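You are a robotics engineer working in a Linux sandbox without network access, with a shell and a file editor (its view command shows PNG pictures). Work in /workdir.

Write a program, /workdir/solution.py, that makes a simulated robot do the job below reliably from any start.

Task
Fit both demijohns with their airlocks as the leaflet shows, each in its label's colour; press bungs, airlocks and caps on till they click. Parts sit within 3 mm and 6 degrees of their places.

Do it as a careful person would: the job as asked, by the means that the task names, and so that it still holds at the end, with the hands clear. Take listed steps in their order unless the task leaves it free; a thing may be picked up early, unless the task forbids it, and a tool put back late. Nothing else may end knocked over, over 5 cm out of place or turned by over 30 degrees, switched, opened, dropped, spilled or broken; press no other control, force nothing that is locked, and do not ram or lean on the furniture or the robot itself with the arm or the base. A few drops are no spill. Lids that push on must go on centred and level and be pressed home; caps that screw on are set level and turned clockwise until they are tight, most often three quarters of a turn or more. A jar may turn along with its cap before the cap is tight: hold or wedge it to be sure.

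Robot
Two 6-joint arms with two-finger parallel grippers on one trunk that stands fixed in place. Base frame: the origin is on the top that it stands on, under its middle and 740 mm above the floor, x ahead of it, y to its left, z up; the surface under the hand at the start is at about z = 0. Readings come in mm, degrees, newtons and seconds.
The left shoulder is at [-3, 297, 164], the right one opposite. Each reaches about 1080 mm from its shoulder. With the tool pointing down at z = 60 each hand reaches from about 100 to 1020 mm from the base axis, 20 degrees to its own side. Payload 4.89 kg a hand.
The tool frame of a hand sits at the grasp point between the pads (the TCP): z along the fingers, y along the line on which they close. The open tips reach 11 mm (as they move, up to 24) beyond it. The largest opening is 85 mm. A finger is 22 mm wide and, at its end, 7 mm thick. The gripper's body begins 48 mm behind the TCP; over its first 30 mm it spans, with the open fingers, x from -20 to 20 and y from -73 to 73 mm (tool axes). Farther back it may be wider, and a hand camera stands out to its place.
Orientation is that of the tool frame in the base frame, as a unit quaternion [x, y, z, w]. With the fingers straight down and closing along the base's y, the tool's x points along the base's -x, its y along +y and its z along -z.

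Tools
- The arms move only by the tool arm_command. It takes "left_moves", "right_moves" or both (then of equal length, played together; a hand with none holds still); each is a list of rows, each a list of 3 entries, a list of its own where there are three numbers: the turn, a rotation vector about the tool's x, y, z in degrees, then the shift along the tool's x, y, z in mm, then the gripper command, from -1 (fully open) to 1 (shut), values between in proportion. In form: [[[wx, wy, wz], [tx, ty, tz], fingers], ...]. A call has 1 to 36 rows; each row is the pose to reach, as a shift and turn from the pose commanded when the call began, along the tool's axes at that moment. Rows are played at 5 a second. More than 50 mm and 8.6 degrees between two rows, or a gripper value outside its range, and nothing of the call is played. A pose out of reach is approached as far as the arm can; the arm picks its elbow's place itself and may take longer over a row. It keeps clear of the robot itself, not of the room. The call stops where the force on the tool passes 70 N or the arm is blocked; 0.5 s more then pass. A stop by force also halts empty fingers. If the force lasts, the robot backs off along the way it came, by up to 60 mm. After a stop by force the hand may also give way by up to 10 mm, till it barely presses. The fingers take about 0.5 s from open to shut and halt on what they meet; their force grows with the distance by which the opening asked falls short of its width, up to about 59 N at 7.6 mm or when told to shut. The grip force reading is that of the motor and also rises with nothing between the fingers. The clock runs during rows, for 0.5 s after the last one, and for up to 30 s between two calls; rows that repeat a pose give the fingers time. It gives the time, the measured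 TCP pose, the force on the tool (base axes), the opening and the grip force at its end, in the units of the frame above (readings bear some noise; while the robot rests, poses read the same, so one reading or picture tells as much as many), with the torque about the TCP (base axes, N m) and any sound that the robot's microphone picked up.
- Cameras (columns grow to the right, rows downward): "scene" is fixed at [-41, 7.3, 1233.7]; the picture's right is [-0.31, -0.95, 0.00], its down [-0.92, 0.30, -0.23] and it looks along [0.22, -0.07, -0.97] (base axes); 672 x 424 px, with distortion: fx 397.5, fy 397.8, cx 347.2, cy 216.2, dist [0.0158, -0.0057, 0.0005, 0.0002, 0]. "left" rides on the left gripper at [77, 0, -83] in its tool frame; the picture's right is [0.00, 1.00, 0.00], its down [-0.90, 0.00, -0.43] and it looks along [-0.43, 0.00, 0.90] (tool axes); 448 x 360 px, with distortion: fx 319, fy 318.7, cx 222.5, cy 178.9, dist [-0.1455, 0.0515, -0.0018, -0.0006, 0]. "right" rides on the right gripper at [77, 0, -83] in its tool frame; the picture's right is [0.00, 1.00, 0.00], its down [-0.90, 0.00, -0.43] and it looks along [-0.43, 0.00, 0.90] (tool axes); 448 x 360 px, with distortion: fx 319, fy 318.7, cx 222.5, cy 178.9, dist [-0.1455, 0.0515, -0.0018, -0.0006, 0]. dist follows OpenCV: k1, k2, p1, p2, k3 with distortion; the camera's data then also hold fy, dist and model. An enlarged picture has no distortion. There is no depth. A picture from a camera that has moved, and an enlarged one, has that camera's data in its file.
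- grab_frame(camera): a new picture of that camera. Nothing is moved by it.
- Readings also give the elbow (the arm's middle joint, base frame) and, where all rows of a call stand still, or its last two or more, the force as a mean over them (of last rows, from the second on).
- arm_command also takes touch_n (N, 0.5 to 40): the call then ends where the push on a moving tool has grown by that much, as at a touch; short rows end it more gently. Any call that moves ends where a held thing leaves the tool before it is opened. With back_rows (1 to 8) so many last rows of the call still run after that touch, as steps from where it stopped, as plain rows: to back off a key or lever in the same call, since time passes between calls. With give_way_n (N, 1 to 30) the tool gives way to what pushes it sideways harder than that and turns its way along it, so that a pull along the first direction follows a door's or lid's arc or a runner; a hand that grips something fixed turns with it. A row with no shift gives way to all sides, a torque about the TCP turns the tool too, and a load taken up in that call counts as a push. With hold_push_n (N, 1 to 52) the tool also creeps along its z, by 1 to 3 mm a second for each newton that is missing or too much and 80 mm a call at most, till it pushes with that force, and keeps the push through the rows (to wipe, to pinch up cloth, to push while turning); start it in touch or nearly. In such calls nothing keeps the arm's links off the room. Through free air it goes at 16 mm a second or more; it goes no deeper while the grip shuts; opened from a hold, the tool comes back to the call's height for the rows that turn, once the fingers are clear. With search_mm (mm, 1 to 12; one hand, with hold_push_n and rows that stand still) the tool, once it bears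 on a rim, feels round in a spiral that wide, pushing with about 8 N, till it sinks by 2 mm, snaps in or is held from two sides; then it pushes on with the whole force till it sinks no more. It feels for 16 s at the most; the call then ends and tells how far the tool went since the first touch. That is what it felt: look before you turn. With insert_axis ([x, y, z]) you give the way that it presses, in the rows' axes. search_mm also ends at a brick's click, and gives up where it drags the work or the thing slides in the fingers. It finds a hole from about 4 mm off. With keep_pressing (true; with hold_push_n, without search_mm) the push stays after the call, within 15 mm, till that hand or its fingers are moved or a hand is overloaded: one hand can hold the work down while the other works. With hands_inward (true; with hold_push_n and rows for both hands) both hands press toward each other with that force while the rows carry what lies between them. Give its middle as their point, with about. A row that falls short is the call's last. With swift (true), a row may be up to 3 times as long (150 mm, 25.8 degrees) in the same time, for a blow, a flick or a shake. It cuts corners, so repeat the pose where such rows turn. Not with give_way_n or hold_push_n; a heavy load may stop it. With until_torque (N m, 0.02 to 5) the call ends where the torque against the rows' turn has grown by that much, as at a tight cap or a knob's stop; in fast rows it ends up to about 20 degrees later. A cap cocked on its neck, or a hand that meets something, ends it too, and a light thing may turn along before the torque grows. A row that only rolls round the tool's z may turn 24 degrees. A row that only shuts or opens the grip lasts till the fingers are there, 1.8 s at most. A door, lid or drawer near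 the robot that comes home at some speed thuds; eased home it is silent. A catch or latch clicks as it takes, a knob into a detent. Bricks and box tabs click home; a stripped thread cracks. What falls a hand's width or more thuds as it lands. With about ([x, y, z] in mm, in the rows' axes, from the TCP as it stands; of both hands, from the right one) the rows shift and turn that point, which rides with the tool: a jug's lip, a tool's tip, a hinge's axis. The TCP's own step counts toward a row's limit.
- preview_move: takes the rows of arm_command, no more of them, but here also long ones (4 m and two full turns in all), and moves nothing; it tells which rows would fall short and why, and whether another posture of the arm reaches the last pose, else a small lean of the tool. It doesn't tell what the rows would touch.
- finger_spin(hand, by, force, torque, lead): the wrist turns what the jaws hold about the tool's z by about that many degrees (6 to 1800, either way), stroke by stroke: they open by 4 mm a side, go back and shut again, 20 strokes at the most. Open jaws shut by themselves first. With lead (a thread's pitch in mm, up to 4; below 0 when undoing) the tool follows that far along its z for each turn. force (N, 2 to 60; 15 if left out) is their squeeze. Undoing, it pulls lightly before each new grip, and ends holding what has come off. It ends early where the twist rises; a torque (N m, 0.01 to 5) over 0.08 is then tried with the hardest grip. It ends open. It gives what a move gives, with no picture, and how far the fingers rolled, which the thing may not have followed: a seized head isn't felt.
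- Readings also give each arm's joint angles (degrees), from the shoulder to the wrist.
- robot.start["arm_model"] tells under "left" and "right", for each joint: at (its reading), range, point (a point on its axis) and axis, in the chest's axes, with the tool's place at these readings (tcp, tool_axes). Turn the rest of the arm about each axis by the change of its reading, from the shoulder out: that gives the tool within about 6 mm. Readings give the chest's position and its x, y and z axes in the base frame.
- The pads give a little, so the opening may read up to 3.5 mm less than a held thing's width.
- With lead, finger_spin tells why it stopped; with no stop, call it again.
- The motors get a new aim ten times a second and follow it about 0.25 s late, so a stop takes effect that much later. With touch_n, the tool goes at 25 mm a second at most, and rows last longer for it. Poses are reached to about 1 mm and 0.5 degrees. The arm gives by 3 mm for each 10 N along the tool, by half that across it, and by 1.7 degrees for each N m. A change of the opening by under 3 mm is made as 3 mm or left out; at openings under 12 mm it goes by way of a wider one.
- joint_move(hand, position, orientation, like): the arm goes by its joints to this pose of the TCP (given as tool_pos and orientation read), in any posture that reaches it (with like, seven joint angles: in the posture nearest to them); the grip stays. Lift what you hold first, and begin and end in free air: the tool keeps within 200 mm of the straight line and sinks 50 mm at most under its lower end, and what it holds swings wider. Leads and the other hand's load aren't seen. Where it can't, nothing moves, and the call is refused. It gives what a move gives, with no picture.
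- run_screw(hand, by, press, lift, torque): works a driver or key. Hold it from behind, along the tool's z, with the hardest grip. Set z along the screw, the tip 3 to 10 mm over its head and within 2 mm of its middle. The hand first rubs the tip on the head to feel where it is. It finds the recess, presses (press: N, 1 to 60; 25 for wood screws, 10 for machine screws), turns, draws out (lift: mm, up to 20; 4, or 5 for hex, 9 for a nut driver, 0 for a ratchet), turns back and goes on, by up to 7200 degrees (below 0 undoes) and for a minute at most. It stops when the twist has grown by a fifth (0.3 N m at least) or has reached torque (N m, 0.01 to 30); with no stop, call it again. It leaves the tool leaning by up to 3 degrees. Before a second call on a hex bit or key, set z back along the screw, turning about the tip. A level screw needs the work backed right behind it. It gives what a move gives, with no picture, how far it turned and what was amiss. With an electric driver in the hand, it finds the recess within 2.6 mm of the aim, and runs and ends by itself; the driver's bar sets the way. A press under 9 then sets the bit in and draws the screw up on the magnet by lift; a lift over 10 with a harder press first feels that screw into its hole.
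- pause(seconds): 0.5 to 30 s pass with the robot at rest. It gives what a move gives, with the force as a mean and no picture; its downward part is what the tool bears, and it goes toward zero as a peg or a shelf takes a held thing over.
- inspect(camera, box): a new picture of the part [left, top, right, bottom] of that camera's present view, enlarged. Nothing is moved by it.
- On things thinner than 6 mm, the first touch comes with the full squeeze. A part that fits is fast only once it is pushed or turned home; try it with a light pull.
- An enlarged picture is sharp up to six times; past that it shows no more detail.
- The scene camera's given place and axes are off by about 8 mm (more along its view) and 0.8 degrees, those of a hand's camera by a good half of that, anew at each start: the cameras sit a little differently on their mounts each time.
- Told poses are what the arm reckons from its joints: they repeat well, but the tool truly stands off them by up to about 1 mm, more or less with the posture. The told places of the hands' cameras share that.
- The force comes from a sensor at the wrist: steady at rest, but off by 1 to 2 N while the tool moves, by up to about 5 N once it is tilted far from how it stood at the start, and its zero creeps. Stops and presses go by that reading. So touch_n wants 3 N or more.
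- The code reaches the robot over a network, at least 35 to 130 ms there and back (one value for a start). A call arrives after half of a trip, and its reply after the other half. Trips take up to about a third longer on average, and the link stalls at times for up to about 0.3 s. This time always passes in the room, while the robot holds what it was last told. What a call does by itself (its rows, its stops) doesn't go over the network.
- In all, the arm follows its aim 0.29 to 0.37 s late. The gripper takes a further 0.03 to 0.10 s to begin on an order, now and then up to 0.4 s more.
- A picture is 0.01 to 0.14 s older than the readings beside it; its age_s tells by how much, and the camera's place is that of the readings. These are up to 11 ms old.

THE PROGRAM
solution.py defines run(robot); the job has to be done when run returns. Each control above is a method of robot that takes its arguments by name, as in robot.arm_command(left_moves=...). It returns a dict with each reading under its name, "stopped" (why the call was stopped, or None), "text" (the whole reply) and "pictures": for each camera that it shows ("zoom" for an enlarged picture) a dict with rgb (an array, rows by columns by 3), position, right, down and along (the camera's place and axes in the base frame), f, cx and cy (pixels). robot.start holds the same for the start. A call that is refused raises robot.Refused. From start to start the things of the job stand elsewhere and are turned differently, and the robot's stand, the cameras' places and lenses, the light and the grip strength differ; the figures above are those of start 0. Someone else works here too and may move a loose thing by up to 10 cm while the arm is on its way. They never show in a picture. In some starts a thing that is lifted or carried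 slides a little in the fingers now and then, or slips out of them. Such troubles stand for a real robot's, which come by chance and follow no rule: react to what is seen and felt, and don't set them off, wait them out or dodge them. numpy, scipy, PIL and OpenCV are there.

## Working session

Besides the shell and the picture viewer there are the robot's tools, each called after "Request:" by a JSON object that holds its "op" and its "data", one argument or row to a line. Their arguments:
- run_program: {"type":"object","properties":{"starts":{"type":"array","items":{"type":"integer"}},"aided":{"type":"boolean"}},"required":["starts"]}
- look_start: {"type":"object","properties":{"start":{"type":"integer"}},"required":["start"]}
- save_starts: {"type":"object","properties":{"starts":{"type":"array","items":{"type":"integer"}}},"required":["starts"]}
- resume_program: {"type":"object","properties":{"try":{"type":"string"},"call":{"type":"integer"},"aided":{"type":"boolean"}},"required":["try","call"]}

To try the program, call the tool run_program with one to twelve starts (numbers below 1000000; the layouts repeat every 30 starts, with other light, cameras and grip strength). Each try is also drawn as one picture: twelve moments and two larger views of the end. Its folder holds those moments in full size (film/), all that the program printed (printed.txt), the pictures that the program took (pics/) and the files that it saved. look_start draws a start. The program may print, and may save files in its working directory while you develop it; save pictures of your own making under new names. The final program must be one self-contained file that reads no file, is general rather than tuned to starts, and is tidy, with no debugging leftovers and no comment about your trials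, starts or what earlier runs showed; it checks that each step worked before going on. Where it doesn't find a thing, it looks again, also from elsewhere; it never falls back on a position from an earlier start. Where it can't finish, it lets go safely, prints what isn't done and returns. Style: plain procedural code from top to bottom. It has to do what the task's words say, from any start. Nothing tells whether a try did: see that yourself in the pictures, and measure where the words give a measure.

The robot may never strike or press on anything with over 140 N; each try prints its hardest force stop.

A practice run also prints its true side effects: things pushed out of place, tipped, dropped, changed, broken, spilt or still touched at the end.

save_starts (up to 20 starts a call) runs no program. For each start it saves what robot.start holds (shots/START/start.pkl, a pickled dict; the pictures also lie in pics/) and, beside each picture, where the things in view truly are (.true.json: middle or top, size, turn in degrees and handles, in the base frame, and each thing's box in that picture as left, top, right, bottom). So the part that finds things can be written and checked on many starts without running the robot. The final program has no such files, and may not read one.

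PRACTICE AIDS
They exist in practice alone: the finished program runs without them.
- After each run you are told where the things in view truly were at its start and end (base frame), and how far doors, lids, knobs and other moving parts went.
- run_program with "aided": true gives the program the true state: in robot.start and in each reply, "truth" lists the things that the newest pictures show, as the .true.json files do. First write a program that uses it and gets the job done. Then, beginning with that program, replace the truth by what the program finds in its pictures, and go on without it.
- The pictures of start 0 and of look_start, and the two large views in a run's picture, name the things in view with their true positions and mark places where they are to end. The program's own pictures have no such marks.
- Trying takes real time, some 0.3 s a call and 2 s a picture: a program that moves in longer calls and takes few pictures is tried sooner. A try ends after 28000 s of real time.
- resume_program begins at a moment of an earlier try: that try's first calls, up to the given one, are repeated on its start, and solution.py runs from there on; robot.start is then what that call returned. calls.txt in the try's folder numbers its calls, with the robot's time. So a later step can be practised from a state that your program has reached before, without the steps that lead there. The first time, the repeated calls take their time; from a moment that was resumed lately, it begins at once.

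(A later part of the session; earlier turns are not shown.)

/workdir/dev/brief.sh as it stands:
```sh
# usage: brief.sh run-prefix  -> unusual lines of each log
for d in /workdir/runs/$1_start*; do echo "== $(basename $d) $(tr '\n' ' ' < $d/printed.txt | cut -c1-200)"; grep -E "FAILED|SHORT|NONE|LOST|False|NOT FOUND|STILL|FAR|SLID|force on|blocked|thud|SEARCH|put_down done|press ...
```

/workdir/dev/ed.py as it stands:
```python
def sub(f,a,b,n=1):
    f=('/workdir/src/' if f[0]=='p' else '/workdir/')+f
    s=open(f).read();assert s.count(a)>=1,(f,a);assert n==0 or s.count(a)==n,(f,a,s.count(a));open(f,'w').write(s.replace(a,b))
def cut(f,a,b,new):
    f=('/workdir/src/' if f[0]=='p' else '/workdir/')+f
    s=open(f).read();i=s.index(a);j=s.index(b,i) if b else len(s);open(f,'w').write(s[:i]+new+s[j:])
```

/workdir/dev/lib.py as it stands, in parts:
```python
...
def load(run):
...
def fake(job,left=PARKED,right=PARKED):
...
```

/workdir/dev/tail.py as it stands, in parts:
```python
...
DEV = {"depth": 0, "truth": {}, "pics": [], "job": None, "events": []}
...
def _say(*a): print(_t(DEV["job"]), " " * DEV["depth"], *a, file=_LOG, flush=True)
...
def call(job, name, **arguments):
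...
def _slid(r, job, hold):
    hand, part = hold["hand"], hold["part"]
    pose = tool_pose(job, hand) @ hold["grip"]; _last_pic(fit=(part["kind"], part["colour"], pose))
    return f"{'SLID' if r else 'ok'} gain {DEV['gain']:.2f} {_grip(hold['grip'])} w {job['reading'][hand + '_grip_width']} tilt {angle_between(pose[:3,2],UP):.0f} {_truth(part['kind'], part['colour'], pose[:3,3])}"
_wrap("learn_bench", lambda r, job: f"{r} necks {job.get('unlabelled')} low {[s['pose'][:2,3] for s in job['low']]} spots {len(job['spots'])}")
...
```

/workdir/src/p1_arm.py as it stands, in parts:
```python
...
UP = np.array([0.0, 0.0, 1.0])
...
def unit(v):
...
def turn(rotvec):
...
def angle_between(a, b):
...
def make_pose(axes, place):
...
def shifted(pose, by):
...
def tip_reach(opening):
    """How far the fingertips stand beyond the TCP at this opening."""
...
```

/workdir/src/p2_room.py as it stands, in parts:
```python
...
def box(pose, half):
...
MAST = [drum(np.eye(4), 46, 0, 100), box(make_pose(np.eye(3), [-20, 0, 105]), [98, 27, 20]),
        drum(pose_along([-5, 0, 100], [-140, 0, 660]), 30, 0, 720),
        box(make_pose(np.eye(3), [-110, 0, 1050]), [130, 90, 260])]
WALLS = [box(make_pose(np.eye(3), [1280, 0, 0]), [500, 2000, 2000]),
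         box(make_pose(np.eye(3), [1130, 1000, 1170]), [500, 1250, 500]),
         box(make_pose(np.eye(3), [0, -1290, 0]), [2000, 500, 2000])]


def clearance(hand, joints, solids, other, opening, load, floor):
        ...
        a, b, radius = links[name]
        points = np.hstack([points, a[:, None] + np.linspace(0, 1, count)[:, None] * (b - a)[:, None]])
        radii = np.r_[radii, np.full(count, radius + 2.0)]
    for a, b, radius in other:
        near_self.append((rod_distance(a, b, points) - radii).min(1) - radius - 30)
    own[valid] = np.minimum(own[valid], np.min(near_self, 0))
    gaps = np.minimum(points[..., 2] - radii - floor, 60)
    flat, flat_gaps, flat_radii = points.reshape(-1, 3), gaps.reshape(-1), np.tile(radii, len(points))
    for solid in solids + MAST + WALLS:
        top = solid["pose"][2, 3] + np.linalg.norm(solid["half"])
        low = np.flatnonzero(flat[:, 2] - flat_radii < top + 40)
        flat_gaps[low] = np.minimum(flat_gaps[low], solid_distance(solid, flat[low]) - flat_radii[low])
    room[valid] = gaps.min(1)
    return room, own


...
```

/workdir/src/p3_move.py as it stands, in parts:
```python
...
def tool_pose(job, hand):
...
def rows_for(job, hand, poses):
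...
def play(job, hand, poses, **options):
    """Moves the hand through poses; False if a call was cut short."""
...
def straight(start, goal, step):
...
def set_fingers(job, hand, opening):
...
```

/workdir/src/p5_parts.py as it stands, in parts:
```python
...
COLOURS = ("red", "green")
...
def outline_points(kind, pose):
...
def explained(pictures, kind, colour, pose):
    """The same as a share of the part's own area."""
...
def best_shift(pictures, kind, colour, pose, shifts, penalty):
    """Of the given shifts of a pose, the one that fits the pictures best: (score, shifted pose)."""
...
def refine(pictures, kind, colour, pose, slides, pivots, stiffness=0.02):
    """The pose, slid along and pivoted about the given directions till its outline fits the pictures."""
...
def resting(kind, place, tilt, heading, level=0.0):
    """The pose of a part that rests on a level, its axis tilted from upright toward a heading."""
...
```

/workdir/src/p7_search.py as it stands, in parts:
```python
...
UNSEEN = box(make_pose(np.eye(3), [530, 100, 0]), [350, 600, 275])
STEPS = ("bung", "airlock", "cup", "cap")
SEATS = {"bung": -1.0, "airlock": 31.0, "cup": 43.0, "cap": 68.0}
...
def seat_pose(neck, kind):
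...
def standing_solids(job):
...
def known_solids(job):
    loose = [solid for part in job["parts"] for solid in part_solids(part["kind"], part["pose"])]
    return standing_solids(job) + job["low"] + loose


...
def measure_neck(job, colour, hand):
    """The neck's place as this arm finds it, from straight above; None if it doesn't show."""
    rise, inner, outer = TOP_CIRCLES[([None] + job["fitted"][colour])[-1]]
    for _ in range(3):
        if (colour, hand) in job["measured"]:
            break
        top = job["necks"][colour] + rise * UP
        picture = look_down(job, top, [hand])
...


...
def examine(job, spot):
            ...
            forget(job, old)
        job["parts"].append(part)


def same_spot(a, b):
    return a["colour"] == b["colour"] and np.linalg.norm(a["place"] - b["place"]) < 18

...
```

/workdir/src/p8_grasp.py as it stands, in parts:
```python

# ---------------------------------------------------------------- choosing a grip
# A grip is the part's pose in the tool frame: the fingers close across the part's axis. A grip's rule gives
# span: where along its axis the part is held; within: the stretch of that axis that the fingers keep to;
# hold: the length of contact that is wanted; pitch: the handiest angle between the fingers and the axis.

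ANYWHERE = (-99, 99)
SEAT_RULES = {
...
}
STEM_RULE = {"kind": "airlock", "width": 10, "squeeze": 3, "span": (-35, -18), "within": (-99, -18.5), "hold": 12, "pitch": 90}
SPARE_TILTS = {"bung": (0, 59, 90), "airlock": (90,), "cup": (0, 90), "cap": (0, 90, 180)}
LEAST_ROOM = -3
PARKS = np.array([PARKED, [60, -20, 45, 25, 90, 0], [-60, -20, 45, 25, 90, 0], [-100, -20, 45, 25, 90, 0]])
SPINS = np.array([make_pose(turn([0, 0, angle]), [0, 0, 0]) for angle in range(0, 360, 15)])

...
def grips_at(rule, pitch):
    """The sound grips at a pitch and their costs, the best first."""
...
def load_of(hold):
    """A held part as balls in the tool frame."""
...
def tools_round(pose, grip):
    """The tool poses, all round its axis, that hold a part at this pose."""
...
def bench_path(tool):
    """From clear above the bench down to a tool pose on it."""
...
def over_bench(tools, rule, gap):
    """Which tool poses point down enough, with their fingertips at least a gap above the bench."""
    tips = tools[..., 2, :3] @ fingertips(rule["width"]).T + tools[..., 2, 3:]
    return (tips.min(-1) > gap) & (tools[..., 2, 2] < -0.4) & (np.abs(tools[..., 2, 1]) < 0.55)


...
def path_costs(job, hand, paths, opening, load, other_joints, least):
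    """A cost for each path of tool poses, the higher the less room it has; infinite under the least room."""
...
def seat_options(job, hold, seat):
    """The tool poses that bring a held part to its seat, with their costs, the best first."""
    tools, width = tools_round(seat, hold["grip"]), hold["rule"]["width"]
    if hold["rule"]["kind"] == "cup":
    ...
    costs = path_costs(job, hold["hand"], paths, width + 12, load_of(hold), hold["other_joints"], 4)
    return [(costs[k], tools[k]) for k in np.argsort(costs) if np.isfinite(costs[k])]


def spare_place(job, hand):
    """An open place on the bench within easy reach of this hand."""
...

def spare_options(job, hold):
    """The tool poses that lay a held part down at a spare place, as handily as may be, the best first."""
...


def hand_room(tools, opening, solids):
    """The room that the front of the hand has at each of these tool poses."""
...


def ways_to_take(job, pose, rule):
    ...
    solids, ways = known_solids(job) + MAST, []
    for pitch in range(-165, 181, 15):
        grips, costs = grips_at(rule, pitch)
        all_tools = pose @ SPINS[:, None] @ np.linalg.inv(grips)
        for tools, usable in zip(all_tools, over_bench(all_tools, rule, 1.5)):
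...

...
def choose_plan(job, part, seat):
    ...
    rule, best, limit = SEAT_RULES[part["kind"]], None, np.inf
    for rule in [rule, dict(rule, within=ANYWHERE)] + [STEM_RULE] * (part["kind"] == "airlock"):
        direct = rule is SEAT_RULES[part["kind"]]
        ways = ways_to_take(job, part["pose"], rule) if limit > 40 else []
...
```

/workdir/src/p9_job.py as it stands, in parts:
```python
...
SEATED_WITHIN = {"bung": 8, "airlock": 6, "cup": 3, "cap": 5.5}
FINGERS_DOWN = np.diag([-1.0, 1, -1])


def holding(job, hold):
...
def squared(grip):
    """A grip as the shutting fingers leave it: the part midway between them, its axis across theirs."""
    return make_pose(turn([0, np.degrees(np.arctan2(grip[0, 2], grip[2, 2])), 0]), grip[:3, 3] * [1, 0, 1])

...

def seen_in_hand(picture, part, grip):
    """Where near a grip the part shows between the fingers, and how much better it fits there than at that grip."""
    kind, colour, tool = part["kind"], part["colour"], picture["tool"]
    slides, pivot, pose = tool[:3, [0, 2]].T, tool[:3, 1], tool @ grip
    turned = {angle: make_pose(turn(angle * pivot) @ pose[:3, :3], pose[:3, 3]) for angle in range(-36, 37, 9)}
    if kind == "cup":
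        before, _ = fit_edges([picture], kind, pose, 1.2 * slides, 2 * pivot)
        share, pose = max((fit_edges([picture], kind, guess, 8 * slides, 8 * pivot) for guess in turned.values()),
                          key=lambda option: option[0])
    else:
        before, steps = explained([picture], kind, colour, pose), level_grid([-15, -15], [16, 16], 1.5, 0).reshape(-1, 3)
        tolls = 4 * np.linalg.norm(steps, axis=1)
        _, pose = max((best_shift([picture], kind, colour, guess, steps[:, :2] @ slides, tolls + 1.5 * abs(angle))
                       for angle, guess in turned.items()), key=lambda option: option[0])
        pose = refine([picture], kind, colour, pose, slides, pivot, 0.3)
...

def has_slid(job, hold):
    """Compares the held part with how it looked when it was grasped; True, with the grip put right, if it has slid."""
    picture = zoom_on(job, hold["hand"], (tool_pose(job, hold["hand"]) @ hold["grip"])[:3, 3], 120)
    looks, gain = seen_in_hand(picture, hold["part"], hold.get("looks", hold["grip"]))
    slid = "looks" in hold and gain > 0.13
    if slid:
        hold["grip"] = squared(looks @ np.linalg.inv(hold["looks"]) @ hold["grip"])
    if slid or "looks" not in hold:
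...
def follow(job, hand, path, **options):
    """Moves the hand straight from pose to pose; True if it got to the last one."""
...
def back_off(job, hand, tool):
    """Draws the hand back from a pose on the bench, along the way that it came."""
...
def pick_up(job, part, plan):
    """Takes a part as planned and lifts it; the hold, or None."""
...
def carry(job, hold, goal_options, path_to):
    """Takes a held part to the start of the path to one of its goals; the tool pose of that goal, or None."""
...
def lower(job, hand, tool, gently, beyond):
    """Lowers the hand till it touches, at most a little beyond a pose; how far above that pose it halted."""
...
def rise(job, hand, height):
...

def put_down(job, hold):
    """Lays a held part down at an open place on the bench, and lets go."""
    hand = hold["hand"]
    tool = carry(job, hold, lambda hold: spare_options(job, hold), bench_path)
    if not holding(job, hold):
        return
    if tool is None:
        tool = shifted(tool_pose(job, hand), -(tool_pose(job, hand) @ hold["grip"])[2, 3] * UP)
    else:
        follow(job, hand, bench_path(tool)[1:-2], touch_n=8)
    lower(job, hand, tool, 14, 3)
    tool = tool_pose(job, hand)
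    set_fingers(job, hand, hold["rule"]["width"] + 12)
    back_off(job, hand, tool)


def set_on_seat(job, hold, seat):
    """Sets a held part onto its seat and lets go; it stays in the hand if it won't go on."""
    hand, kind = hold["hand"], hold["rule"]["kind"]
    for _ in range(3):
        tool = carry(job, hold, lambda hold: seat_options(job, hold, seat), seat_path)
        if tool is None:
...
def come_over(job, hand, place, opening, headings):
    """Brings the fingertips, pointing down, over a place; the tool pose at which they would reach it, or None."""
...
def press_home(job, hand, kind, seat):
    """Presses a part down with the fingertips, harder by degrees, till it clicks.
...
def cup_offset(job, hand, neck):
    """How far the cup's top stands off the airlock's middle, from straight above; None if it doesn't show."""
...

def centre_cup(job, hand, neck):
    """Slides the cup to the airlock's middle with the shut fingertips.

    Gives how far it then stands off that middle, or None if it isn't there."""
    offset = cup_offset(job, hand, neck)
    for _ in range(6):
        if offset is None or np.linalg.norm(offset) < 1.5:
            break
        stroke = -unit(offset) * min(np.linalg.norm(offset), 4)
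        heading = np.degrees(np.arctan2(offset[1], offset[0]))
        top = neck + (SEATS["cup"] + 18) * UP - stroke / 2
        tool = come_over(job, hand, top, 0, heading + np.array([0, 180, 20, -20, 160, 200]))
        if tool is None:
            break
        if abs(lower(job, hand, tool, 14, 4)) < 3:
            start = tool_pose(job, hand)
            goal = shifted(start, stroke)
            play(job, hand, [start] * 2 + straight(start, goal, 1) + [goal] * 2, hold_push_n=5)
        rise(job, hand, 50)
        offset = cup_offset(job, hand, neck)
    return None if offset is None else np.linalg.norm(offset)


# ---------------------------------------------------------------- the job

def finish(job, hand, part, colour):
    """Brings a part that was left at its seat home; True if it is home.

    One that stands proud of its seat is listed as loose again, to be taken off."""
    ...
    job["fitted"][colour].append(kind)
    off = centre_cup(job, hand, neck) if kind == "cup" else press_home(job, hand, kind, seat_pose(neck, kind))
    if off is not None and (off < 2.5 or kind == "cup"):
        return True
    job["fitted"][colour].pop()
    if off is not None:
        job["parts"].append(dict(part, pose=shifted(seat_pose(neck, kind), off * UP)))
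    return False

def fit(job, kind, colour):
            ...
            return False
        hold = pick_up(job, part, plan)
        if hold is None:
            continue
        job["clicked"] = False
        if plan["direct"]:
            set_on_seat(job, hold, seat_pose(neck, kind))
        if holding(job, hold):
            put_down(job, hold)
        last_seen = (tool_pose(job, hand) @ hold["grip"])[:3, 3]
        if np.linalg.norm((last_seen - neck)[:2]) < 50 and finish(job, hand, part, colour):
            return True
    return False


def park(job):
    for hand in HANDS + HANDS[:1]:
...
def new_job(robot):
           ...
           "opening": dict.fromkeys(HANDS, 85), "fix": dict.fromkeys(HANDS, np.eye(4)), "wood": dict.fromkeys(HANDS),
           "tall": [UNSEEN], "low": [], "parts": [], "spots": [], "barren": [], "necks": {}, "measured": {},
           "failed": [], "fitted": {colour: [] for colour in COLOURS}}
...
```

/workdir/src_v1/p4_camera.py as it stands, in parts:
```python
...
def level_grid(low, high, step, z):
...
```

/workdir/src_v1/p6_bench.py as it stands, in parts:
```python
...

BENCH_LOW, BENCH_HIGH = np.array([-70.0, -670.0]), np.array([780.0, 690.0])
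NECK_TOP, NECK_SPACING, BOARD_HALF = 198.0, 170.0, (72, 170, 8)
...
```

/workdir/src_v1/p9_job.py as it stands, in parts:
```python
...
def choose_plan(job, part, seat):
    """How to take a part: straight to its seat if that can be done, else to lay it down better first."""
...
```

```bash
cd /workdir && cat > dev/edit1.py <<'E'
exec(open('/workdir/dev/ed.py').read())
# wall
sub('p2_room.py','''WALLS = [box(make_pose(np.eye(3), [1280, 0, 0]), [500, 2000, 2000]),
         box(make_pose(np.eye(3), [1130, 1000, 1170]), [500, 1250, 500]),
         box(make_pose(np.eye(3), [0, -1290, 0]), [2000, 500, 2000])]
''','''CUPBOARD = box(make_pose(np.eye(3), [1110, 980, 1170]), [500, 1250, 500])
SIDE_WALL = box(make_pose(np.eye(3), [0, -1290, 0]), [2000, 500, 2000])
NEAREST_BACK_WALL = 750.0
''')
sub('p2_room.py','for solid in solids + MAST + WALLS:','for solid in solids + MAST + [CUPBOARD, SIDE_WALL]:')
sub('p7_search.py','''    return standing_solids(job) + job["low"] + loose
''','''    wall = box(make_pose(np.eye(3), [job["wall"] + 500, 0, 0]), [500, 2000, 2000])
    return standing_solids(job) + job["low"] + loose + [wall]
''')
sub('p7_search.py','''        job["parts"].append(part)


def same_spot''','''        job["parts"].append(part)
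        job["wall"] = max(job["wall"], outline_points(part["kind"], part["pose"])[:, 0].max())


def same_spot''')
sub('p9_job.py','"tall": [UNSEEN], "low": [],','"wall": NEAREST_BACK_WALL, "tall": [UNSEEN], "low": [],')
sub('p6_bench.py','np.array([-70.0, -670.0]), np.array([780.0, 690.0])','np.array([-130.0, -750.0]), np.array([840.0, 750.0])')
sub('p8_grasp.py','np.abs(tools[..., 2, 1]) < 0.55','np.abs(tools[..., 2, 1]) < 0.75')
# cup in hand
cut('p9_job.py','def seen_in_hand','def has_slid','''def seen_in_hand(picture, part, grip):
    """Where near a grip the part shows between the fingers, and how much better it fits there than at that grip."""
    kind, colour, tool = part["kind"], part["colour"], picture["tool"]
    slides, pivot, expected = tool[:3, [0, 2]].T, tool[:3, 1], tool @ grip
    steps = level_grid([-15, -15], [16, 16], 1.5, 0).reshape(-1, 3)
    guesses = [best_shift([picture], kind, colour, make_pose(turn(angle * pivot) @ expected[:3, :3], expected[:3, 3]),
                          steps[:, :2] @ slides, 4 * np.linalg.norm(steps, axis=1) + 1.5 * abs(angle))
               for angle in range(-36, 37, 9)]
    pose = refine([picture], kind, colour, max(guesses, key=lambda guess: guess[0])[1], slides, pivot, 0.3)
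    gain = explained([picture], kind, colour, pose) - explained([picture], kind, colour, expected)
    return np.linalg.inv(tool) @ pose, gain


''')
sub('p9_job.py','''if it has slid."""
''','''if it has slid.

    The clear cup shows too faintly for that: a slide of it is felt at its seat."""
    if hold["rule"]["kind"] == "cup":
        return False
''')
sub('dev/tail.py','''    hand, part = hold["hand"], hold["part"]
    pose =''','''    hand, part = hold["hand"], hold["part"]
    if part["kind"] == "cup": return None
    pose =''')
# put down
cut('p9_job.py','def put_down','def set_on_seat','''def put_down(job, hold):
    """Lays a held part down at an open place on the bench, and lets go."""
    hand = hold["hand"]
    for _ in range(3):
        tool = carry(job, hold, lambda hold: spare_options(job, hold) or upright_options(job, hold), bench_path)
        if tool is not None or not holding(job, hold):
            break
        rise(job, hand, 40)
    if not holding(job, hold):
        return
    if tool is None:
        tool = shifted(tool_pose(job, hand), -(tool_pose(job, hand) @ hold["grip"])[2, 3] * UP)
    else:
        follow(job, hand, bench_path(tool)[1:-2], touch_n=8)
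    lower(job, hand, tool, 20, 8)
    tool = tool_pose(job, hand)
    set_fingers(job, hand, hold["rule"]["width"] + 12)
    back_off(job, hand, tool)


''')
sub('p9_job.py','''    for _ in range(3):
        tool = carry(job, hold, lambda hold: seat_options''','''    for _ in range(1 if kind == "cup" else 3):
        tool = carry(job, hold, lambda hold: seat_options''')
cut('p8_grasp.py','def spare_options','def hand_room','''def bench_options(job, hold, tools, toll):
    """Those of these tool poses on the bench that the loaded hand can get to, with their costs."""
    paths, width = [bench_path(tool) for tool in tools], hold["rule"]["width"]
    costs = path_costs(job, hold["hand"], paths, width + 12, load_of(hold), hold["other_joints"], 2)
    return [(cost + toll, tool) for cost, tool in zip(costs, tools) if np.isfinite(cost)]


def spare_options(job, hold):
    """The tool poses that lay a held part down at a spare place so that it rests, with their costs."""
    place, rule, options = spare_place(job, hold["hand"]), hold["rule"], []
    for rank, tilt in enumerate(SPARE_TILTS[rule["kind"]]):
        tools = np.vstack([tools_round(resting(rule["kind"], place, tilt, heading), hold["grip"])
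                           for heading in (range(0, 360, 30) if tilt % 180 else [0])])
        options += bench_options(job, hold, tools[over_bench(tools, rule, -1.5) & (np.abs(tools[:, 2, 1]) < 0.1)], 15 * rank)
    return options


def upright_options(job, hold):
    """The tool poses, fingers down, that bring a held part down to a spare place however it is held, with their costs."""
    depth = max(outline_points(hold["rule"]["kind"], hold["grip"])[:, 2].max(), tip_reach(hold["rule"]["width"]))
    tool = make_pose(FINGERS_DOWN, spare_place(job, hold["hand"]) * [1, 1, 0] + depth * UP)
    return bench_options(job, hold, tool @ SPINS, 0)


''')
sub('p9_job.py','FINGERS_DOWN = np.diag([-1.0, 1, -1])\n','')
sub('p8_grasp.py','LEAST_ROOM = -3\n','LEAST_ROOM = -3\nFINGERS_DOWN = np.diag([-1.0, 1, -1])\n')
sub('p8_grasp.py','with their costs, the best first."""\n    tools, width = tools_round','with their costs."""\n    tools, width = tools_round')
sub('p8_grasp.py','return [(costs[k], tools[k]) for k in np.argsort(costs) if np.isfinite(costs[k])]','return [(cost, tool) for cost, tool in zip(costs, tools) if np.isfinite(cost)]')
# cup finish
cut('p9_job.py','def centre_cup','# ------','''def centre_cup(job, hand, neck):
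    """Feels for the cup's top with the shut fingertips, and slides it to the airlock's middle.

    Gives how far it stands above its seat, or None if it isn't there."""
    above = None
    for _ in range(7):
        offset = cup_offset(job, hand, neck)
        stroke = np.zeros(3) if offset is None else -offset * min(1, 4 / max(np.linalg.norm(offset), 1))
        centred = np.linalg.norm(stroke) < 1.5
        if above is not None and centred:
            return None if offset is None else above
        heading = np.degrees(np.arctan2(stroke[1], stroke[0]))
        headings = range(0, 360, 15) if centred else heading + np.array([0, 180, 20, -20, 160, 200])
        tool = come_over(job, hand, neck + (SEATS["cup"] + 18) * UP - stroke / 2, 0, headings)
        if tool is None:
            return None if offset is None else 0.0
        above = lower(job, hand, tool, 14, 4)
        if abs(above) < 3 and not centred:
            start = tool_pose(job, hand)
            goal = shifted(start, stroke)
            play(job, hand, [start] * 2 + straight(start, goal, 1) + [goal] * 2, hold_push_n=5)
        rise(job, hand, 50)
        if above > 12:
            break
    return min(above, 0) if above < 12 else above


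''')
sub('p9_job.py','''    off = centre_cup(job, hand, neck) if kind == "cup" else press_home(job, hand, kind, seat_pose(neck, kind))
    if off is not None and (off < 2.5 or kind == "cup"):
        return True
    job["fitted"][colour].pop()
    if off is not None:
        job["parts"].append(dict(part, pose=shifted(seat_pose(neck, kind), off * UP)))
''','''    above = centre_cup(job, hand, neck) if kind == "cup" else press_home(job, hand, kind, seat_pose(neck, kind))
    if above is not None and above < 2.5:
        return True
    job["fitted"][colour].pop()
    if above is not None:
        job["parts"].append(dict(part, pose=shifted(seat_pose(neck, kind), above * UP)))
''')
cut('p9_job.py','        hold = pick_up(job, part, plan)\n','def park','''        hold = pick_up(job, part, plan)
        if hold is not None:
            job["clicked"] = False
            if plan["direct"]:
                set_on_seat(job, hold, seat_pose(neck, kind))
            if holding(job, hold):
                put_down(job, hold)
            last_seen = (tool_pose(job, hand) @ hold["grip"])[:3, 3]
        if np.linalg.norm((last_seen - neck)[:2]) < 50 and finish(job, hand, part, colour):
            return True
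    return False


''')
E
python dev/edit1.py; cat dev/g4.py | head -40; grep -n "cup_offset\|centre_cup" runs/026_start1[0378]/log.txt | sed -E 's/ +/ /g; s/ cpu [0-9.]+//' | cut -c1-150 | head -30
```

```text
exec(open('/workdir/dev/lib.py').read())
import collections
d=load('025_start4');job=fake(d['job']);job['failed']=[];job['parts']=[];rng=np.random.default_rng(int(sys.argv[1]))
print([s['pose'][:3,3] for s in job['low']])
R=collections.defaultdict(list)
for kind,tilts in dict(bung=(0,59,180),airlock=(90,180),cup=(0,90,180),cap=(0,180)).items():
  job['fitted']={c:list(STEPS[:STEPS.index(kind)]) for c in COLOURS}
  for tilt in tilts:
    n=0
    while n<10:
        place=np.array([rng.uniform(20,560),rng.uniform(-450,450),0]);level=16*(solid_distance(job['board'],place+8*UP)<-8+0.01)
        pose=resting(kind,place,tilt,rng.uniform(0,360),level);pts=outline_points(kind,pose)+0.5*UP
        gap=min(solid_distance(s,pts).min() for s in known_solids(job)+MAST+[drum(make_pose(np.eye(3),[60,y,0]),62,0,200) for y in(-420,420)])
        if gap<0 or (gap>25 and rng.random()<0.7): continue
        n+=1;t0=time.time();r=choose_plan(job,dict(kind=kind,colour='red',pose=pose),seat_pose(job['necks']['red'],kind))
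        R[kind,tilt].append(f"X{pose[:3,3].round()}" if r is None else ('d' if r['direct'] else 's' if r['rule']['width']>10 else 'stem')+f"{r['cost']:.0f}({time.time()-t0:.0f}s)")
    print(kind,tilt,*R[kind,tilt],flush=True)
runs/026_start10/log.txt:90:[ 456.6] cup_offset [ 0.5 0.4 -0. ] err [-0.1 1. 0. ] Ttilt 0 #201
runs/026_start10/log.txt:91:[ 456.6] centre_cup 0.6403124237432907 #201
runs/026_start10/log.txt:103:[ 492.3] cup_offset [ 0.8 -0.3 -0. ] err [-0. 0. 0.] Ttilt 0 #218
runs/026_start10/log.txt:104:[ 492.3] centre_cup 0.8544003745317578 #218
runs/026_start13/log.txt:80:[ 390.0] cup_offset [-0.7 1.4 -0. ] err [-1.7 1.3 0. ] Ttilt 0 #184
runs/026_start13/log.txt:84:[ 404.3] cup_offset [ 0.1 0.1 -0. ] err [-0.9 1. 0. ] Ttilt 0 #191
runs/026_start13/log.txt:85:[ 404.3] centre_cup 0.1414213562372914 #191
runs/026_start13/log.txt:97:[ 438.4] cup_offset [-2.5 0.5 -0. ] err [-1.6 1.4 0. ] Ttilt 0 #208
runs/026_start13/log.txt:101:[ 451.6] cup_offset [ 0.1 0.1 -0. ] err [-1. 1. 0.] Ttilt 0 #215
runs/026_start13/log.txt:102:[ 451.6] centre_cup 0.1414213562372914 #215
runs/026_start17/log.txt:80:[ 444.8] cup_offset [ 2.8 0.3 -0. ] err [ 0.5 -0.3 0. ] Ttilt 0 #182
runs/026_start17/log.txt:84:[ 458.5] cup_offset [ 0.3 0.2 -0. ] err [ 1. -0.4 0. ] Ttilt 0 #189
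runs/026_start17/log.txt:85:[ 458.5] centre_cup 0.3605551275464139 #189
runs/026_start17/log.txt:97:[ 499.1] cup_offset [-0.9 -0.1 -0. ] err [0.7 0.4 0. ] Ttilt 0 #208
runs/026_start17/log.txt:98:[ 499.1] centre_cup 0.9055385138137184 #208
runs/026_start18/log.txt:78:[ 422.9] cup_offset [-0.3 1. -0. ] err [0. 0.4 0. ] Ttilt 0 #183
runs/026_start18/log.txt:79:[ 422.9] centre_cup 1.0440306508910684 #183
runs/026_start18/log.txt:91:[ 457.0] cup_offset [ 0. 1.6 -0. ] err [0.3 1. 0. ] Ttilt 0 #200
runs/026_start18/log.txt:95:[ 470.9] cup_offset [ 0.1 0.2 -0. ] err [0.4 0.6 0. ] Ttilt 0 #207
runs/026_start18/log.txt:96:[ 470.9] centre_cup 0.22360679774997896 #207
```

```bash
cd /workdir && cat > dev/edit2.py <<'E'
exec(open('/workdir/dev/ed.py').read())
cut('p9_job.py','def centre_cup','# ------','''def centre_cup(job, hand, neck):
    """Feels for the cup's top with the shut fingertips, and slides it to the airlock's middle.

    Gives 0 if it is inside, how far it stands above its seat if it is stuck, or None if it isn't there."""
    for attempt in range(7):
        offset = cup_offset(job, hand, neck)
        stroke = np.zeros(3) if offset is None else -unit(offset) * min(np.linalg.norm(offset), 4)
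        sliding = np.linalg.norm(stroke) > 1.5
        if attempt and not sliding:
            break
        heading = np.degrees(np.arctan2(stroke[1], stroke[0]))
        headings = heading + np.array([0, 180, 20, -20, 160, 200]) if sliding else range(0, 360, 15)
        tool = come_over(job, hand, neck + (SEATS["cup"] + 18) * UP - stroke / 2, 0, headings)
        if tool is None:
            break
        above = lower(job, hand, tool, 14, 4)
        if sliding and abs(above) < 4:
            start = tool_pose(job, hand)
            goal = shifted(start, stroke)
            play(job, hand, [start] * 2 + straight(start, goal, 1) + [goal] * 2, hold_push_n=5)
        rise(job, hand, 50)
        if above > 13:
            return above
    return None if offset is None else 0.0


''')
E
python dev/edit2.py
cat > dev/g5.py <<'E'
exec(open('/workdir/dev/lib.py').read())
d=load('026_start15');job=fake(d['job']);job['failed']=[];job['parts']=[];rng=np.random.default_rng(0)
for wall in (765,830):
  for kind,tilt,heading in (('airlock',90,90),('airlock',90,-90),('airlock',90,0),('airlock',90,180),('airlock',60,70),('bung',0,0),('bung',59,80),('cap',0,0),('cup',0,0),('cup',90,90),('cup',90,0)):
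    job['fitted']={c:list(STEPS[:STEPS.index(kind)]) for c in COLOURS};out=[]
    for y in (-500,-150,20):
        pose=resting(kind,[700,y],tilt,heading);pose[0,3]+=wall-outline_points(kind,pose)[:,0].max();job['wall']=wall
        t0=time.time();r=choose_plan(job,dict(kind=kind,colour='red',pose=pose),seat_pose(job['necks']['red'],kind))
        out.append("X" if r is None else ('d' if r['direct'] else 's' if r['rule']['width']>10 else 'stem')+f"{r['cost']:.0f}({time.time()-t0:.0f}s) lean{angle_between(r['tool'][:3,2],-UP):.0f}")
    print(wall,kind,tilt,heading,out,flush=True)
E
python dev/g5.py
```

```text
765 airlock 90 90 ['stem36(2s) lean45', 'stem36(2s) lean45', 'stem36(2s) lean45']
765 airlock 90 -90 ['stem36(2s) lean45', 'stem36(2s) lean45', 'stem44(2s) lean47']
765 airlock 90 0 ['s2(2s) lean30', 's3(2s) lean30', 's3(2s) lean30']
765 airlock 90 180 ['d6(1s) lean45', 'd6(1s) lean45', 'd6(1s) lean45']
765 airlock 60 70 ['d36(2s) lean57', 'd37(2s) lean49', 'd38(2s) lean64']
765 bung 0 0 ['d17(1s) lean30', 'd17(1s) lean30', 'd18(1s) lean30']
765 bung 59 80 ['d83(1s) lean53', 'd82(2s) lean53', 'd82(1s) lean53']
765 cap 0 0 ['d18(1s) lean30', 'd18(1s) lean30', 'd18(1s) lean60']
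765 cup 0 0 ['d30(2s) lean30', 'd30(2s) lean30', 'd30(2s) lean30']
765 cup 90 90 ['X', 'X', 'X']
765 cup 90 0 ['s19(1s) lean30', 's19(2s) lean30', 's19(1s) lean30']
830 airlock 90 90 ['stem36(2s) lean45', 'stem36(2s) lean45', 'stem36(2s) lean45']
830 airlock 90 -90 ['stem36(2s) lean45', 'stem36(2s) lean45', 'stem36(2s) lean45']
830 airlock 90 0 ['s2(2s) lean30', 's3(3s) lean30', 's3(2s) lean30']
830 airlock 90 180 ['d6(1s) lean45', 'd6(1s) lean45', 'd6(1s) lean45']
830 airlock 60 70 ['d36(2s) lean57', 'd37(2s) lean57', 'd38(2s) lean64']
830 bung 0 0 ['d17(1s) lean30', 'd17(1s) lean30', 'd18(1s) lean30']
830 bung 59 80 ['d83(1s) lean53', 'd82(2s) lean53', 'd82(1s) lean53']
830 cap 0 0 ['d18(1s) lean30', 'd18(1s) lean30', 'd19(1s) lean30']
830 cup 0 0 ['d30(2s) lean30', 'd30(2s) lean30', 'd30(2s) lean30']
830 cup 90 90 ['X', 'X', 'X']
830 cup 90 0 ['s19(1s) lean30', 's19(1s) lean30', 's19(1s) lean30']
```

```bash
cd /workdir && cat > dev/edit3.py <<'E'
exec(open('/workdir/dev/ed.py').read())
sub('p8_grasp.py','''STEM_RULE = {"kind": "airlock", "width": 10, "squeeze": 3, "span": (-35, -18), "within": (-99, -18.5), "hold": 12, "pitch": 90}
''','''STEM_RULE = {"kind": "airlock", "width": 10, "squeeze": 3, "span": (-35, -18), "within": (-99, -18.5), "hold": 12}
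END_RULE = {"kind": "cup", "width": 36, "squeeze": 31}
END_GRIPS = np.array([make_pose(turn([90, 0, 0]), [0, 0, z]) for z in (15, 17, 19)]), np.array([10.0, 12, 14])
''')
sub('p8_grasp.py','''    for pitch in range(-165, 181, 15):
        grips, costs = grips_at(rule, pitch)
''','''    for grips, costs in [END_GRIPS] if rule is END_RULE else [grips_at(rule, pitch) for pitch in range(-165, 181, 15)]:
''')
sub('p8_grasp.py','''    for rule in [rule, dict(rule, within=ANYWHERE)] + [STEM_RULE] * (part["kind"] == "airlock"):
''','''    for rule in [rule, dict(rule, within=ANYWHERE)] + [r for r in (STEM_RULE, END_RULE) if r["kind"] == part["kind"]]:
''')
sub('p8_grasp.py','''# hold: the length of contact that is wanted; pitch: the handiest angle between the fingers and the axis.
''','''# hold: the length of contact that is wanted; pitch: the handiest angle between the fingers and the axis.
# An airlock that lies hard against something is fetched out by its stem, and a cup by its two ends.
''')
sub('p9_job.py','''its axis across theirs."""
''','''its axis across or along theirs."""
    if abs(grip[1, 2]) > 0.7:
        return make_pose(turn([90, 0, 0]), grip[:3, 3] * [1, 0, 1])
''')
E
python dev/edit3.py; python dev/g5.py | grep "cup 90"
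cat > dev/stress.py <<'E'

# ================================================================ DEV ONLY: forced drops
DEV["srng"] = None; DEV["dropped"] = set()
DROP_CHANCE = {"bung": 0.3, "airlock": 0.3, "cup": 0.75, "cap": 0.75}
_pick_up2 = pick_up
def pick_up(job, part, plan):
    if DEV["srng"] is None: DEV["srng"] = np.random.default_rng(int(abs(job["unlabelled"][0]).sum() * 1000))
    key = (part["kind"], len([c for c in COLOURS if part["kind"] in job["fitted"][c]]))
    DEV["drop"] = None
    if key not in DEV["dropped"]:
        DEV["dropped"].add(key)
        if DEV["srng"].random() < DROP_CHANCE[part["kind"]]:
            DEV["drop"] = ("lift" if DEV["srng"].random() < 0.35 else "travel", plan)
    return _pick_up2(job, part, plan)
_play2 = play
def play(job, hand, poses, **options):
    st = DEV.get("stack", []); drop = DEV.get("drop")
    if drop and hand == drop[1]["hand"] and holding(job, drop[1]) and job["opening"][hand] == drop[1]["rule"]["squeeze"] and len(poses) > 4 and (
            (drop[0] == "lift" and st[-1:] == ["follow"]) or (drop[0] == "travel" and st[-1:] == ["travel"])):
        DEV["drop"] = None
        k = int(DEV["srng"].integers(2 if drop[0] == "travel" else min(4, len(poses) - 2), min(len(poses), 30)))
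        seq = (list(poses) + [poses[-1]] * 3)[:k + 2]
        rows = rows_for(job, hand, seq + [seq[-1]] * 4)
        for r in rows[k:k + 3]: r[2] = float(np.clip(1 - (drop[1]["rule"]["width"] + 10) / 42.5, -1, 1))
        call(job, "arm_command", **{hand + "_moves": rows})
        _say("FORCED DROP", drop[1]["rule"]["kind"], drop[0], k, len(poses), seq[-1][:3, 3], "w", job["reading"][hand + "_grip_width"])
        job["reading"]["stopped"] = "the held thing left the tool"
        return False
    return _play2(job, hand, poses, **options)
E
sh dev/mk.sh tail.py stress.py
```

```text
765 cup 90 90 ['X', 'X', 'X']
765 cup 90 0 ['s19(1s) lean30', 's19(2s) lean30', 's19(1s) lean30']
830 cup 90 90 ['X', 'X', 'X']
830 cup 90 0 ['s19(1s) lean30', 's19(1s) lean30', 's19(1s) lean30']
1847 solution.py
```

Request:
{"op": "run_program", "data": {
  "starts": [21,22,23,24,25,26],
  "aided": true
}}

```text
start 21: the program ran to its end; ended at 1214 s after 513 calls; force stops 0; side effects: none; picture: runs/027_start21/film.png
truly, at the start (base frame, mm): bubble cup middle [243.0, 496.0, 18.0], turned 1.0 degrees; red bung middle [377.0, 316.0, 15.0], turned -34.0 degrees; red airlock middle [446.0, 76.0, 18.0], turned 110.0 degrees; red airlock cap middle [443.0, -18.0, 6.0], turned 94.0 degrees; green bung middle [349.0, 464.0, 15.0], turned -37.0 degrees; green airlock middle [204.0, -334.0, 18.0], turned -120.0 degrees; green airlock cap middle [145.0, 28.0, 6.0], turned -176.0 degrees; airlock leaflet middle [604.0, 416.0, 133.0], turned -81.0 degrees; airlock block middle [260.0, -180.0, 14.0], turned -90.0 degrees; bung block middle [260.0, 340.0, 10.0], turned -90.0 degrees
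truly, at the end (base frame, mm): 
Not done: cup on the green demijohn, cap on the green demijohn
calls 513 pics 175 cpu 100 clock 1214.2

start 22: the program ran to its end; ended at 671 s after 298 calls; force stops 0; side effects: none; picture: runs/027_start22/film.png
truly, at the start (base frame, mm): bubble cup middle [191.0, -6.0, 18.0], turned -34.0 degrees; bubble cup middle [212.0, 373.0, 18.0], turned -137.0 degrees; red bung middle [444.0, 135.0, 15.0], turned -52.0 degrees; red airlock middle [505.0, -280.0, 18.0], turned -53.0 degrees; green bung middle [192.0, 64.0, 15.0], turned 39.0 degrees; green airlock middle [442.0, -197.0, 39.0], turned -34.0 degrees; green airlock cap middle [223.0, -113.0, 6.0], turned -5.0 degrees; airlock leaflet middle [629.0, 292.0, 133.0], turned -84.0 degrees; airlock block middle [310.0, -330.0, 14.0], turned -90.0 degrees
truly, at the end (base frame, mm): bubble cup middle [321.0, 16.0, 241.0], turned -57.0 degrees; bubble cup middle [321.0, -154.0, 241.0], turned -12.0 degrees; red bung middle [320.0, 15.0, 197.0], turned -49.0 degrees; red airlock middle [320.0, 15.0, 229.0], turned -135.0 degrees; red airlock cap middle [320.0, 15.0, 266.0], turned -36.0 degrees; green bung middle [320.0, -155.0, 197.0], turned 2.0 degrees; green airlock middle [320.0, -155.0, 229.0], turned -37.0 degrees; green airlock cap middle [320.0, -155.0, 266.0], turned -11.0 degrees
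Both demijohns are fitted.
calls 298 pics 91 cpu 39 clock 671.3

start 23: the program ran to its end; ended at 1854 s after 726 calls; force stops 0; side effects: none; picture: runs/027_start23/film.png
truly, at the start (base frame, mm): bubble cup middle [359.0, 209.0, 18.0], turned -41.0 degrees; bubble cup middle [363.0, 156.0, 18.0], turned 30.0 degrees; red bung middle [366.0, 399.0, 15.0], turned -121.0 degrees; red airlock middle [331.0, -339.0, 18.0], turned 119.0 degrees; red airlock cap middle [1.0, -193.0, 6.0], turned -18.0 degrees; green airlock middle [138.0, 29.0, 18.0], turned 58.0 degrees; green airlock cap middle [233.0, -376.0, 6.0], turned -107.0 degrees; airlock leaflet middle [516.0, 352.0, 133.0], turned -91.0 degrees; bung block middle [260.0, 290.0, 10.0], turned -90.0 degrees
truly, at the end (base frame, mm): bubble cup middle [268.0, -55.0, 241.0], turned -79.0 degrees; bubble cup middle [270.0, 114.0, 241.0], turned 12.0 degrees; red bung middle [270.0, 115.0, 197.0], turned -166.0 degrees; red airlock middle [270.0, 115.0, 229.0], turned -48.0 degrees; red airlock cap middle [270.0, 115.0, 266.0], turned -155.0 degrees; green bung middle [270.0, -55.0, 197.0], turned -30.0 degrees; green airlock middle [270.0, -55.0, 229.0], turned 136.0 degrees; green airlock cap middle [441.0, -300.0, 6.0], turned 148.0 degrees; airlock leaflet middle [516.0, 352.0, 133.0], turned -91.0 degrees
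Not done: cap on the green demijohn
calls 726 pics 235 cpu 72 clock 1854.3

start 24: the program ran to its end; ended at 2653 s after 1030 calls; force stops 1, the hardest at 70 N; side effects: none; picture: runs/027_start24/film.png
truly, at the start (base frame, mm): bubble cup middle [215.0, 160.0, 18.0], turned -64.0 degrees; bubble cup middle [308.0, 449.0, 18.0], turned 38.0 degrees; red bung middle [474.0, 302.0, 15.0], turned 163.0 degrees; red airlock middle [165.0, -307.0, 18.0], turned -20.0 degrees; red airlock cap middle [404.0, -428.0, 6.0], turned -18.0 degrees; green bung middle [233.0, 395.0, 15.0], turned 92.0 degrees; green airlock middle [286.0, -171.0, 18.0], turned 175.0 degrees; airlock block middle [310.0, -230.0, 14.0], turned -90.0 degrees
truly, at the end (base frame, mm): bubble cup middle [320.0, 114.0, 241.0], turned -61.0 degrees; bubble cup middle [308.0, 449.0, 18.0], turned 38.0 degrees; red bung middle [320.0, 115.0, 197.0], turned 91.0 degrees; red airlock middle [320.0, 115.0, 229.0], turned 166.0 degrees; red airlock cap middle [481.0, -319.0, 6.0], turned 26.0 degrees; green bung middle [698.0, -322.0, 15.0], turned -68.0 degrees; green airlock middle [286.0, -171.0, 18.0], turned 175.0 degrees; green airlock cap middle [138.0, -13.0, 6.0], turned 144.0 degrees; airlock leaflet middle [643.0, 405.0, 133.0], turned -86.0 degrees
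Not done: bung on the green demijohn, airlock on the green demijohn, cup on the green demijohn, cap on the red demijohn, cap on the green demijohn
calls 1030 pics 370 cpu 317 clock 2653.4

start 25: the program ran to its end; ended at 2157 s after 809 calls; force stops 0; side effects: none; picture: runs/027_start25/film.png
truly, at the start (base frame, mm): bubble cup middle [467.0, 140.0, 18.0], turned -95.0 degrees; bubble cup middle [434.0, 322.0, 18.0], turned -8.0 degrees; red bung middle [173.0, 181.0, 15.0], turned -160.0 degrees; red airlock middle [518.0, -55.0, 18.0], turned -100.0 degrees; red airlock cap middle [141.0, -185.0, 6.0], turned 136.0 degrees; green bung middle [175.0, 264.0, 15.0], turned -59.0 degrees; green airlock middle [424.0, -122.0, 18.0], turned -90.0 degrees; green airlock cap middle [460.0, -276.0, 6.0], turned -48.0 degrees; airlock leaflet middle [673.0, 317.0, 133.0], turned -88.0 degrees; bung block middle [310.0, 290.0, 10.0], turned -90.0 degrees; airlock block middle [310.0, -230.0, 14.0], turned -90.0 degrees
truly, at the end (base frame, mm): bubble cup middle [510.0, 133.0, 11.0], turned -86.0 degrees; bubble cup middle [319.0, -55.0, 241.0], turned -35.0 degrees; red bung middle [320.0, 115.0, 197.0], turned -152.0 degrees; red airlock middle [320.0, 115.0, 229.0], turned -75.0 degrees; red airlock cap middle [320.0, 115.0, 266.0], turned 27.0 degrees; green bung middle [320.0, -55.0, 197.0], turned 119.0 degrees; green airlock middle [320.0, -55.0, 229.0], turned 12.0 degrees; green airlock cap middle [482.0, -319.0, 6.0], turned 82.0 degrees
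Not done: cap on the green demijohn
calls 809 pics 254 cpu 67 clock 2156.9

start 26: the program ran to its end; ended at 2088 s after 859 calls; force stops 0; side effects: pressed on sr demijohns with the arm or base; picture: runs/027_start26/film.png
truly, at the start (base frame, mm): bubble cup middle [313.0, 360.0, 18.0], turned -34.0 degrees; bubble cup middle [421.0, 165.0, 18.0], turned -28.0 degrees; red bung middle [422.0, 476.0, 15.0], turned 63.0 degrees; red airlock middle [493.0, -74.0, 18.0], turned 152.0 degrees; red airlock cap middle [113.0, -221.0, 6.0], turned -66.0 degrees; green bung middle [423.0, 251.0, 15.0], turned -114.0 degrees; green airlock middle [114.0, 10.0, 18.0], turned -113.0 degrees; green airlock cap middle [162.0, -357.0, 6.0], turned -125.0 degrees; airlock leaflet middle [625.0, 417.0, 133.0], turned -105.0 degrees
truly, at the end (base frame, mm): bubble cup middle [321.0, 115.0, 241.0], turned -41.0 degrees; bubble cup middle [319.0, -54.0, 241.0], turned 15.0 degrees; red bung middle [320.0, 115.0, 197.0], turned 1.0 degrees; red airlock middle [320.0, 115.0, 229.0], turned -130.0 degrees; red airlock cap middle [481.0, -319.0, 6.0], turned -97.0 degrees; green bung middle [320.0, -55.0, 197.0], turned -158.0 degrees; green airlock middle [320.0, -55.0, 229.0], turned -143.0 degrees; green airlock cap middle [320.0, -55.0, 266.0], turned 168.0 degrees; airlock leaflet middle [625.0, 417.0, 133.0], turned -105.0 degrees
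Not done: cap on the red demijohn
calls 859 pics 294 cpu 98 clock 2087.8
```

```bash
cd /workdir && cat > dev/story.sh <<'E'
# usage: story.sh run from-pattern lines [width]
sed -n "/$2/,\$p" /workdir/runs/$1/log.txt | grep -vE "has_slid ok|still_there True|circles_centre|put_down >|travel FAILED" | sed -E 's/ +/ /g; s/ cpu [0-9.]+//; s/; the commanded.*\[/ [/; s/ park -35.0//; s/it sank and.*//' | cut -c1-${4:-140} | head -$3
E
for s in 21 22 23 24 25 26; do echo "== $s"; grep -E "FORCED|fit ===" runs/027_start$s/log.txt | sed -E 's/ +/ /g; s/ cpu [0-9.]+//' | grep -v True | cut -c1-110; done; grep -n "force on" runs/027*/log.txt | cut -c1-200
```

```text
== 21
[ 507.8] FORCED DROP cup lift 8 10 [109.9 235.2 161.4] w 14.3
[ 640.0] FORCED DROP cup travel 19 20 [264.1 11.3 364.7] w 14.7
[1130.7] fit === green cup False #474
[1151.4] FORCED DROP cap travel 4 14 [417.3 41.8 219.2] w 35.3
== 22
[ 509.0] FORCED DROP cap travel 14 19 [344.6 -15.5 350.5] w 35.5
== 23
[ 520.1] FORCED DROP cup lift 9 10 [359.8 209.4 168. ] w 15.6
[ 662.5] FORCED DROP cap travel 28 36 [320. -98.1 333.6] w 35.2
[1847.9] fit === green cap False #725
== 24
[ 161.1] FORCED DROP bung travel 4 10 [369.7 176.1 274.7] w 36.8
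[ 249.1] FORCED DROP bung travel 26 34 [358.4 27.2 287.4] w 36.8
[1043.1] fit === green bung False #412
[1063.6] FORCED DROP airlock travel 22 25 [316.9 110.6 344.2] w 28.8
[1268.1] FORCED DROP cap travel 7 19 [ 475.3 -149.3 271.9] w 35.2
[2648.5] fit === red cap False #1029
== 25
[ 420.8] FORCED DROP cup travel 9 13 [330. 117.3 362.4] w 14.8
[ 450.9] FORCED DROP cup lift 8 10 [435. 322. 168.] w 14.8
[ 665.6] FORCED DROP cap travel 8 12 [329.7 -58.7 351.6] w 35.1
[2152.7] fit === green cap False #808
== 26
[ 381.9] FORCED DROP airlock lift 4 10 [130.1 50.2 105. ] w 2.4
[ 493.9] FORCED DROP cup lift 6 10 [423.5 169.6 153.7] w 14.8
[ 631.5] FORCED DROP cup travel 13 34 [434.9 41.2 192.5] w 14.8
[ 945.7] FORCED DROP cap lift 4 10 [ 114.6 -212.6 97.3] w 35.6
[2037.4] fit === red cap False #836
runs/027_start24/log.txt:383:[1227.8]     !! call 492 stopped in row 7 (left hand): the force on the tool passed its limit at 70 N (the readings are from after the  []
```

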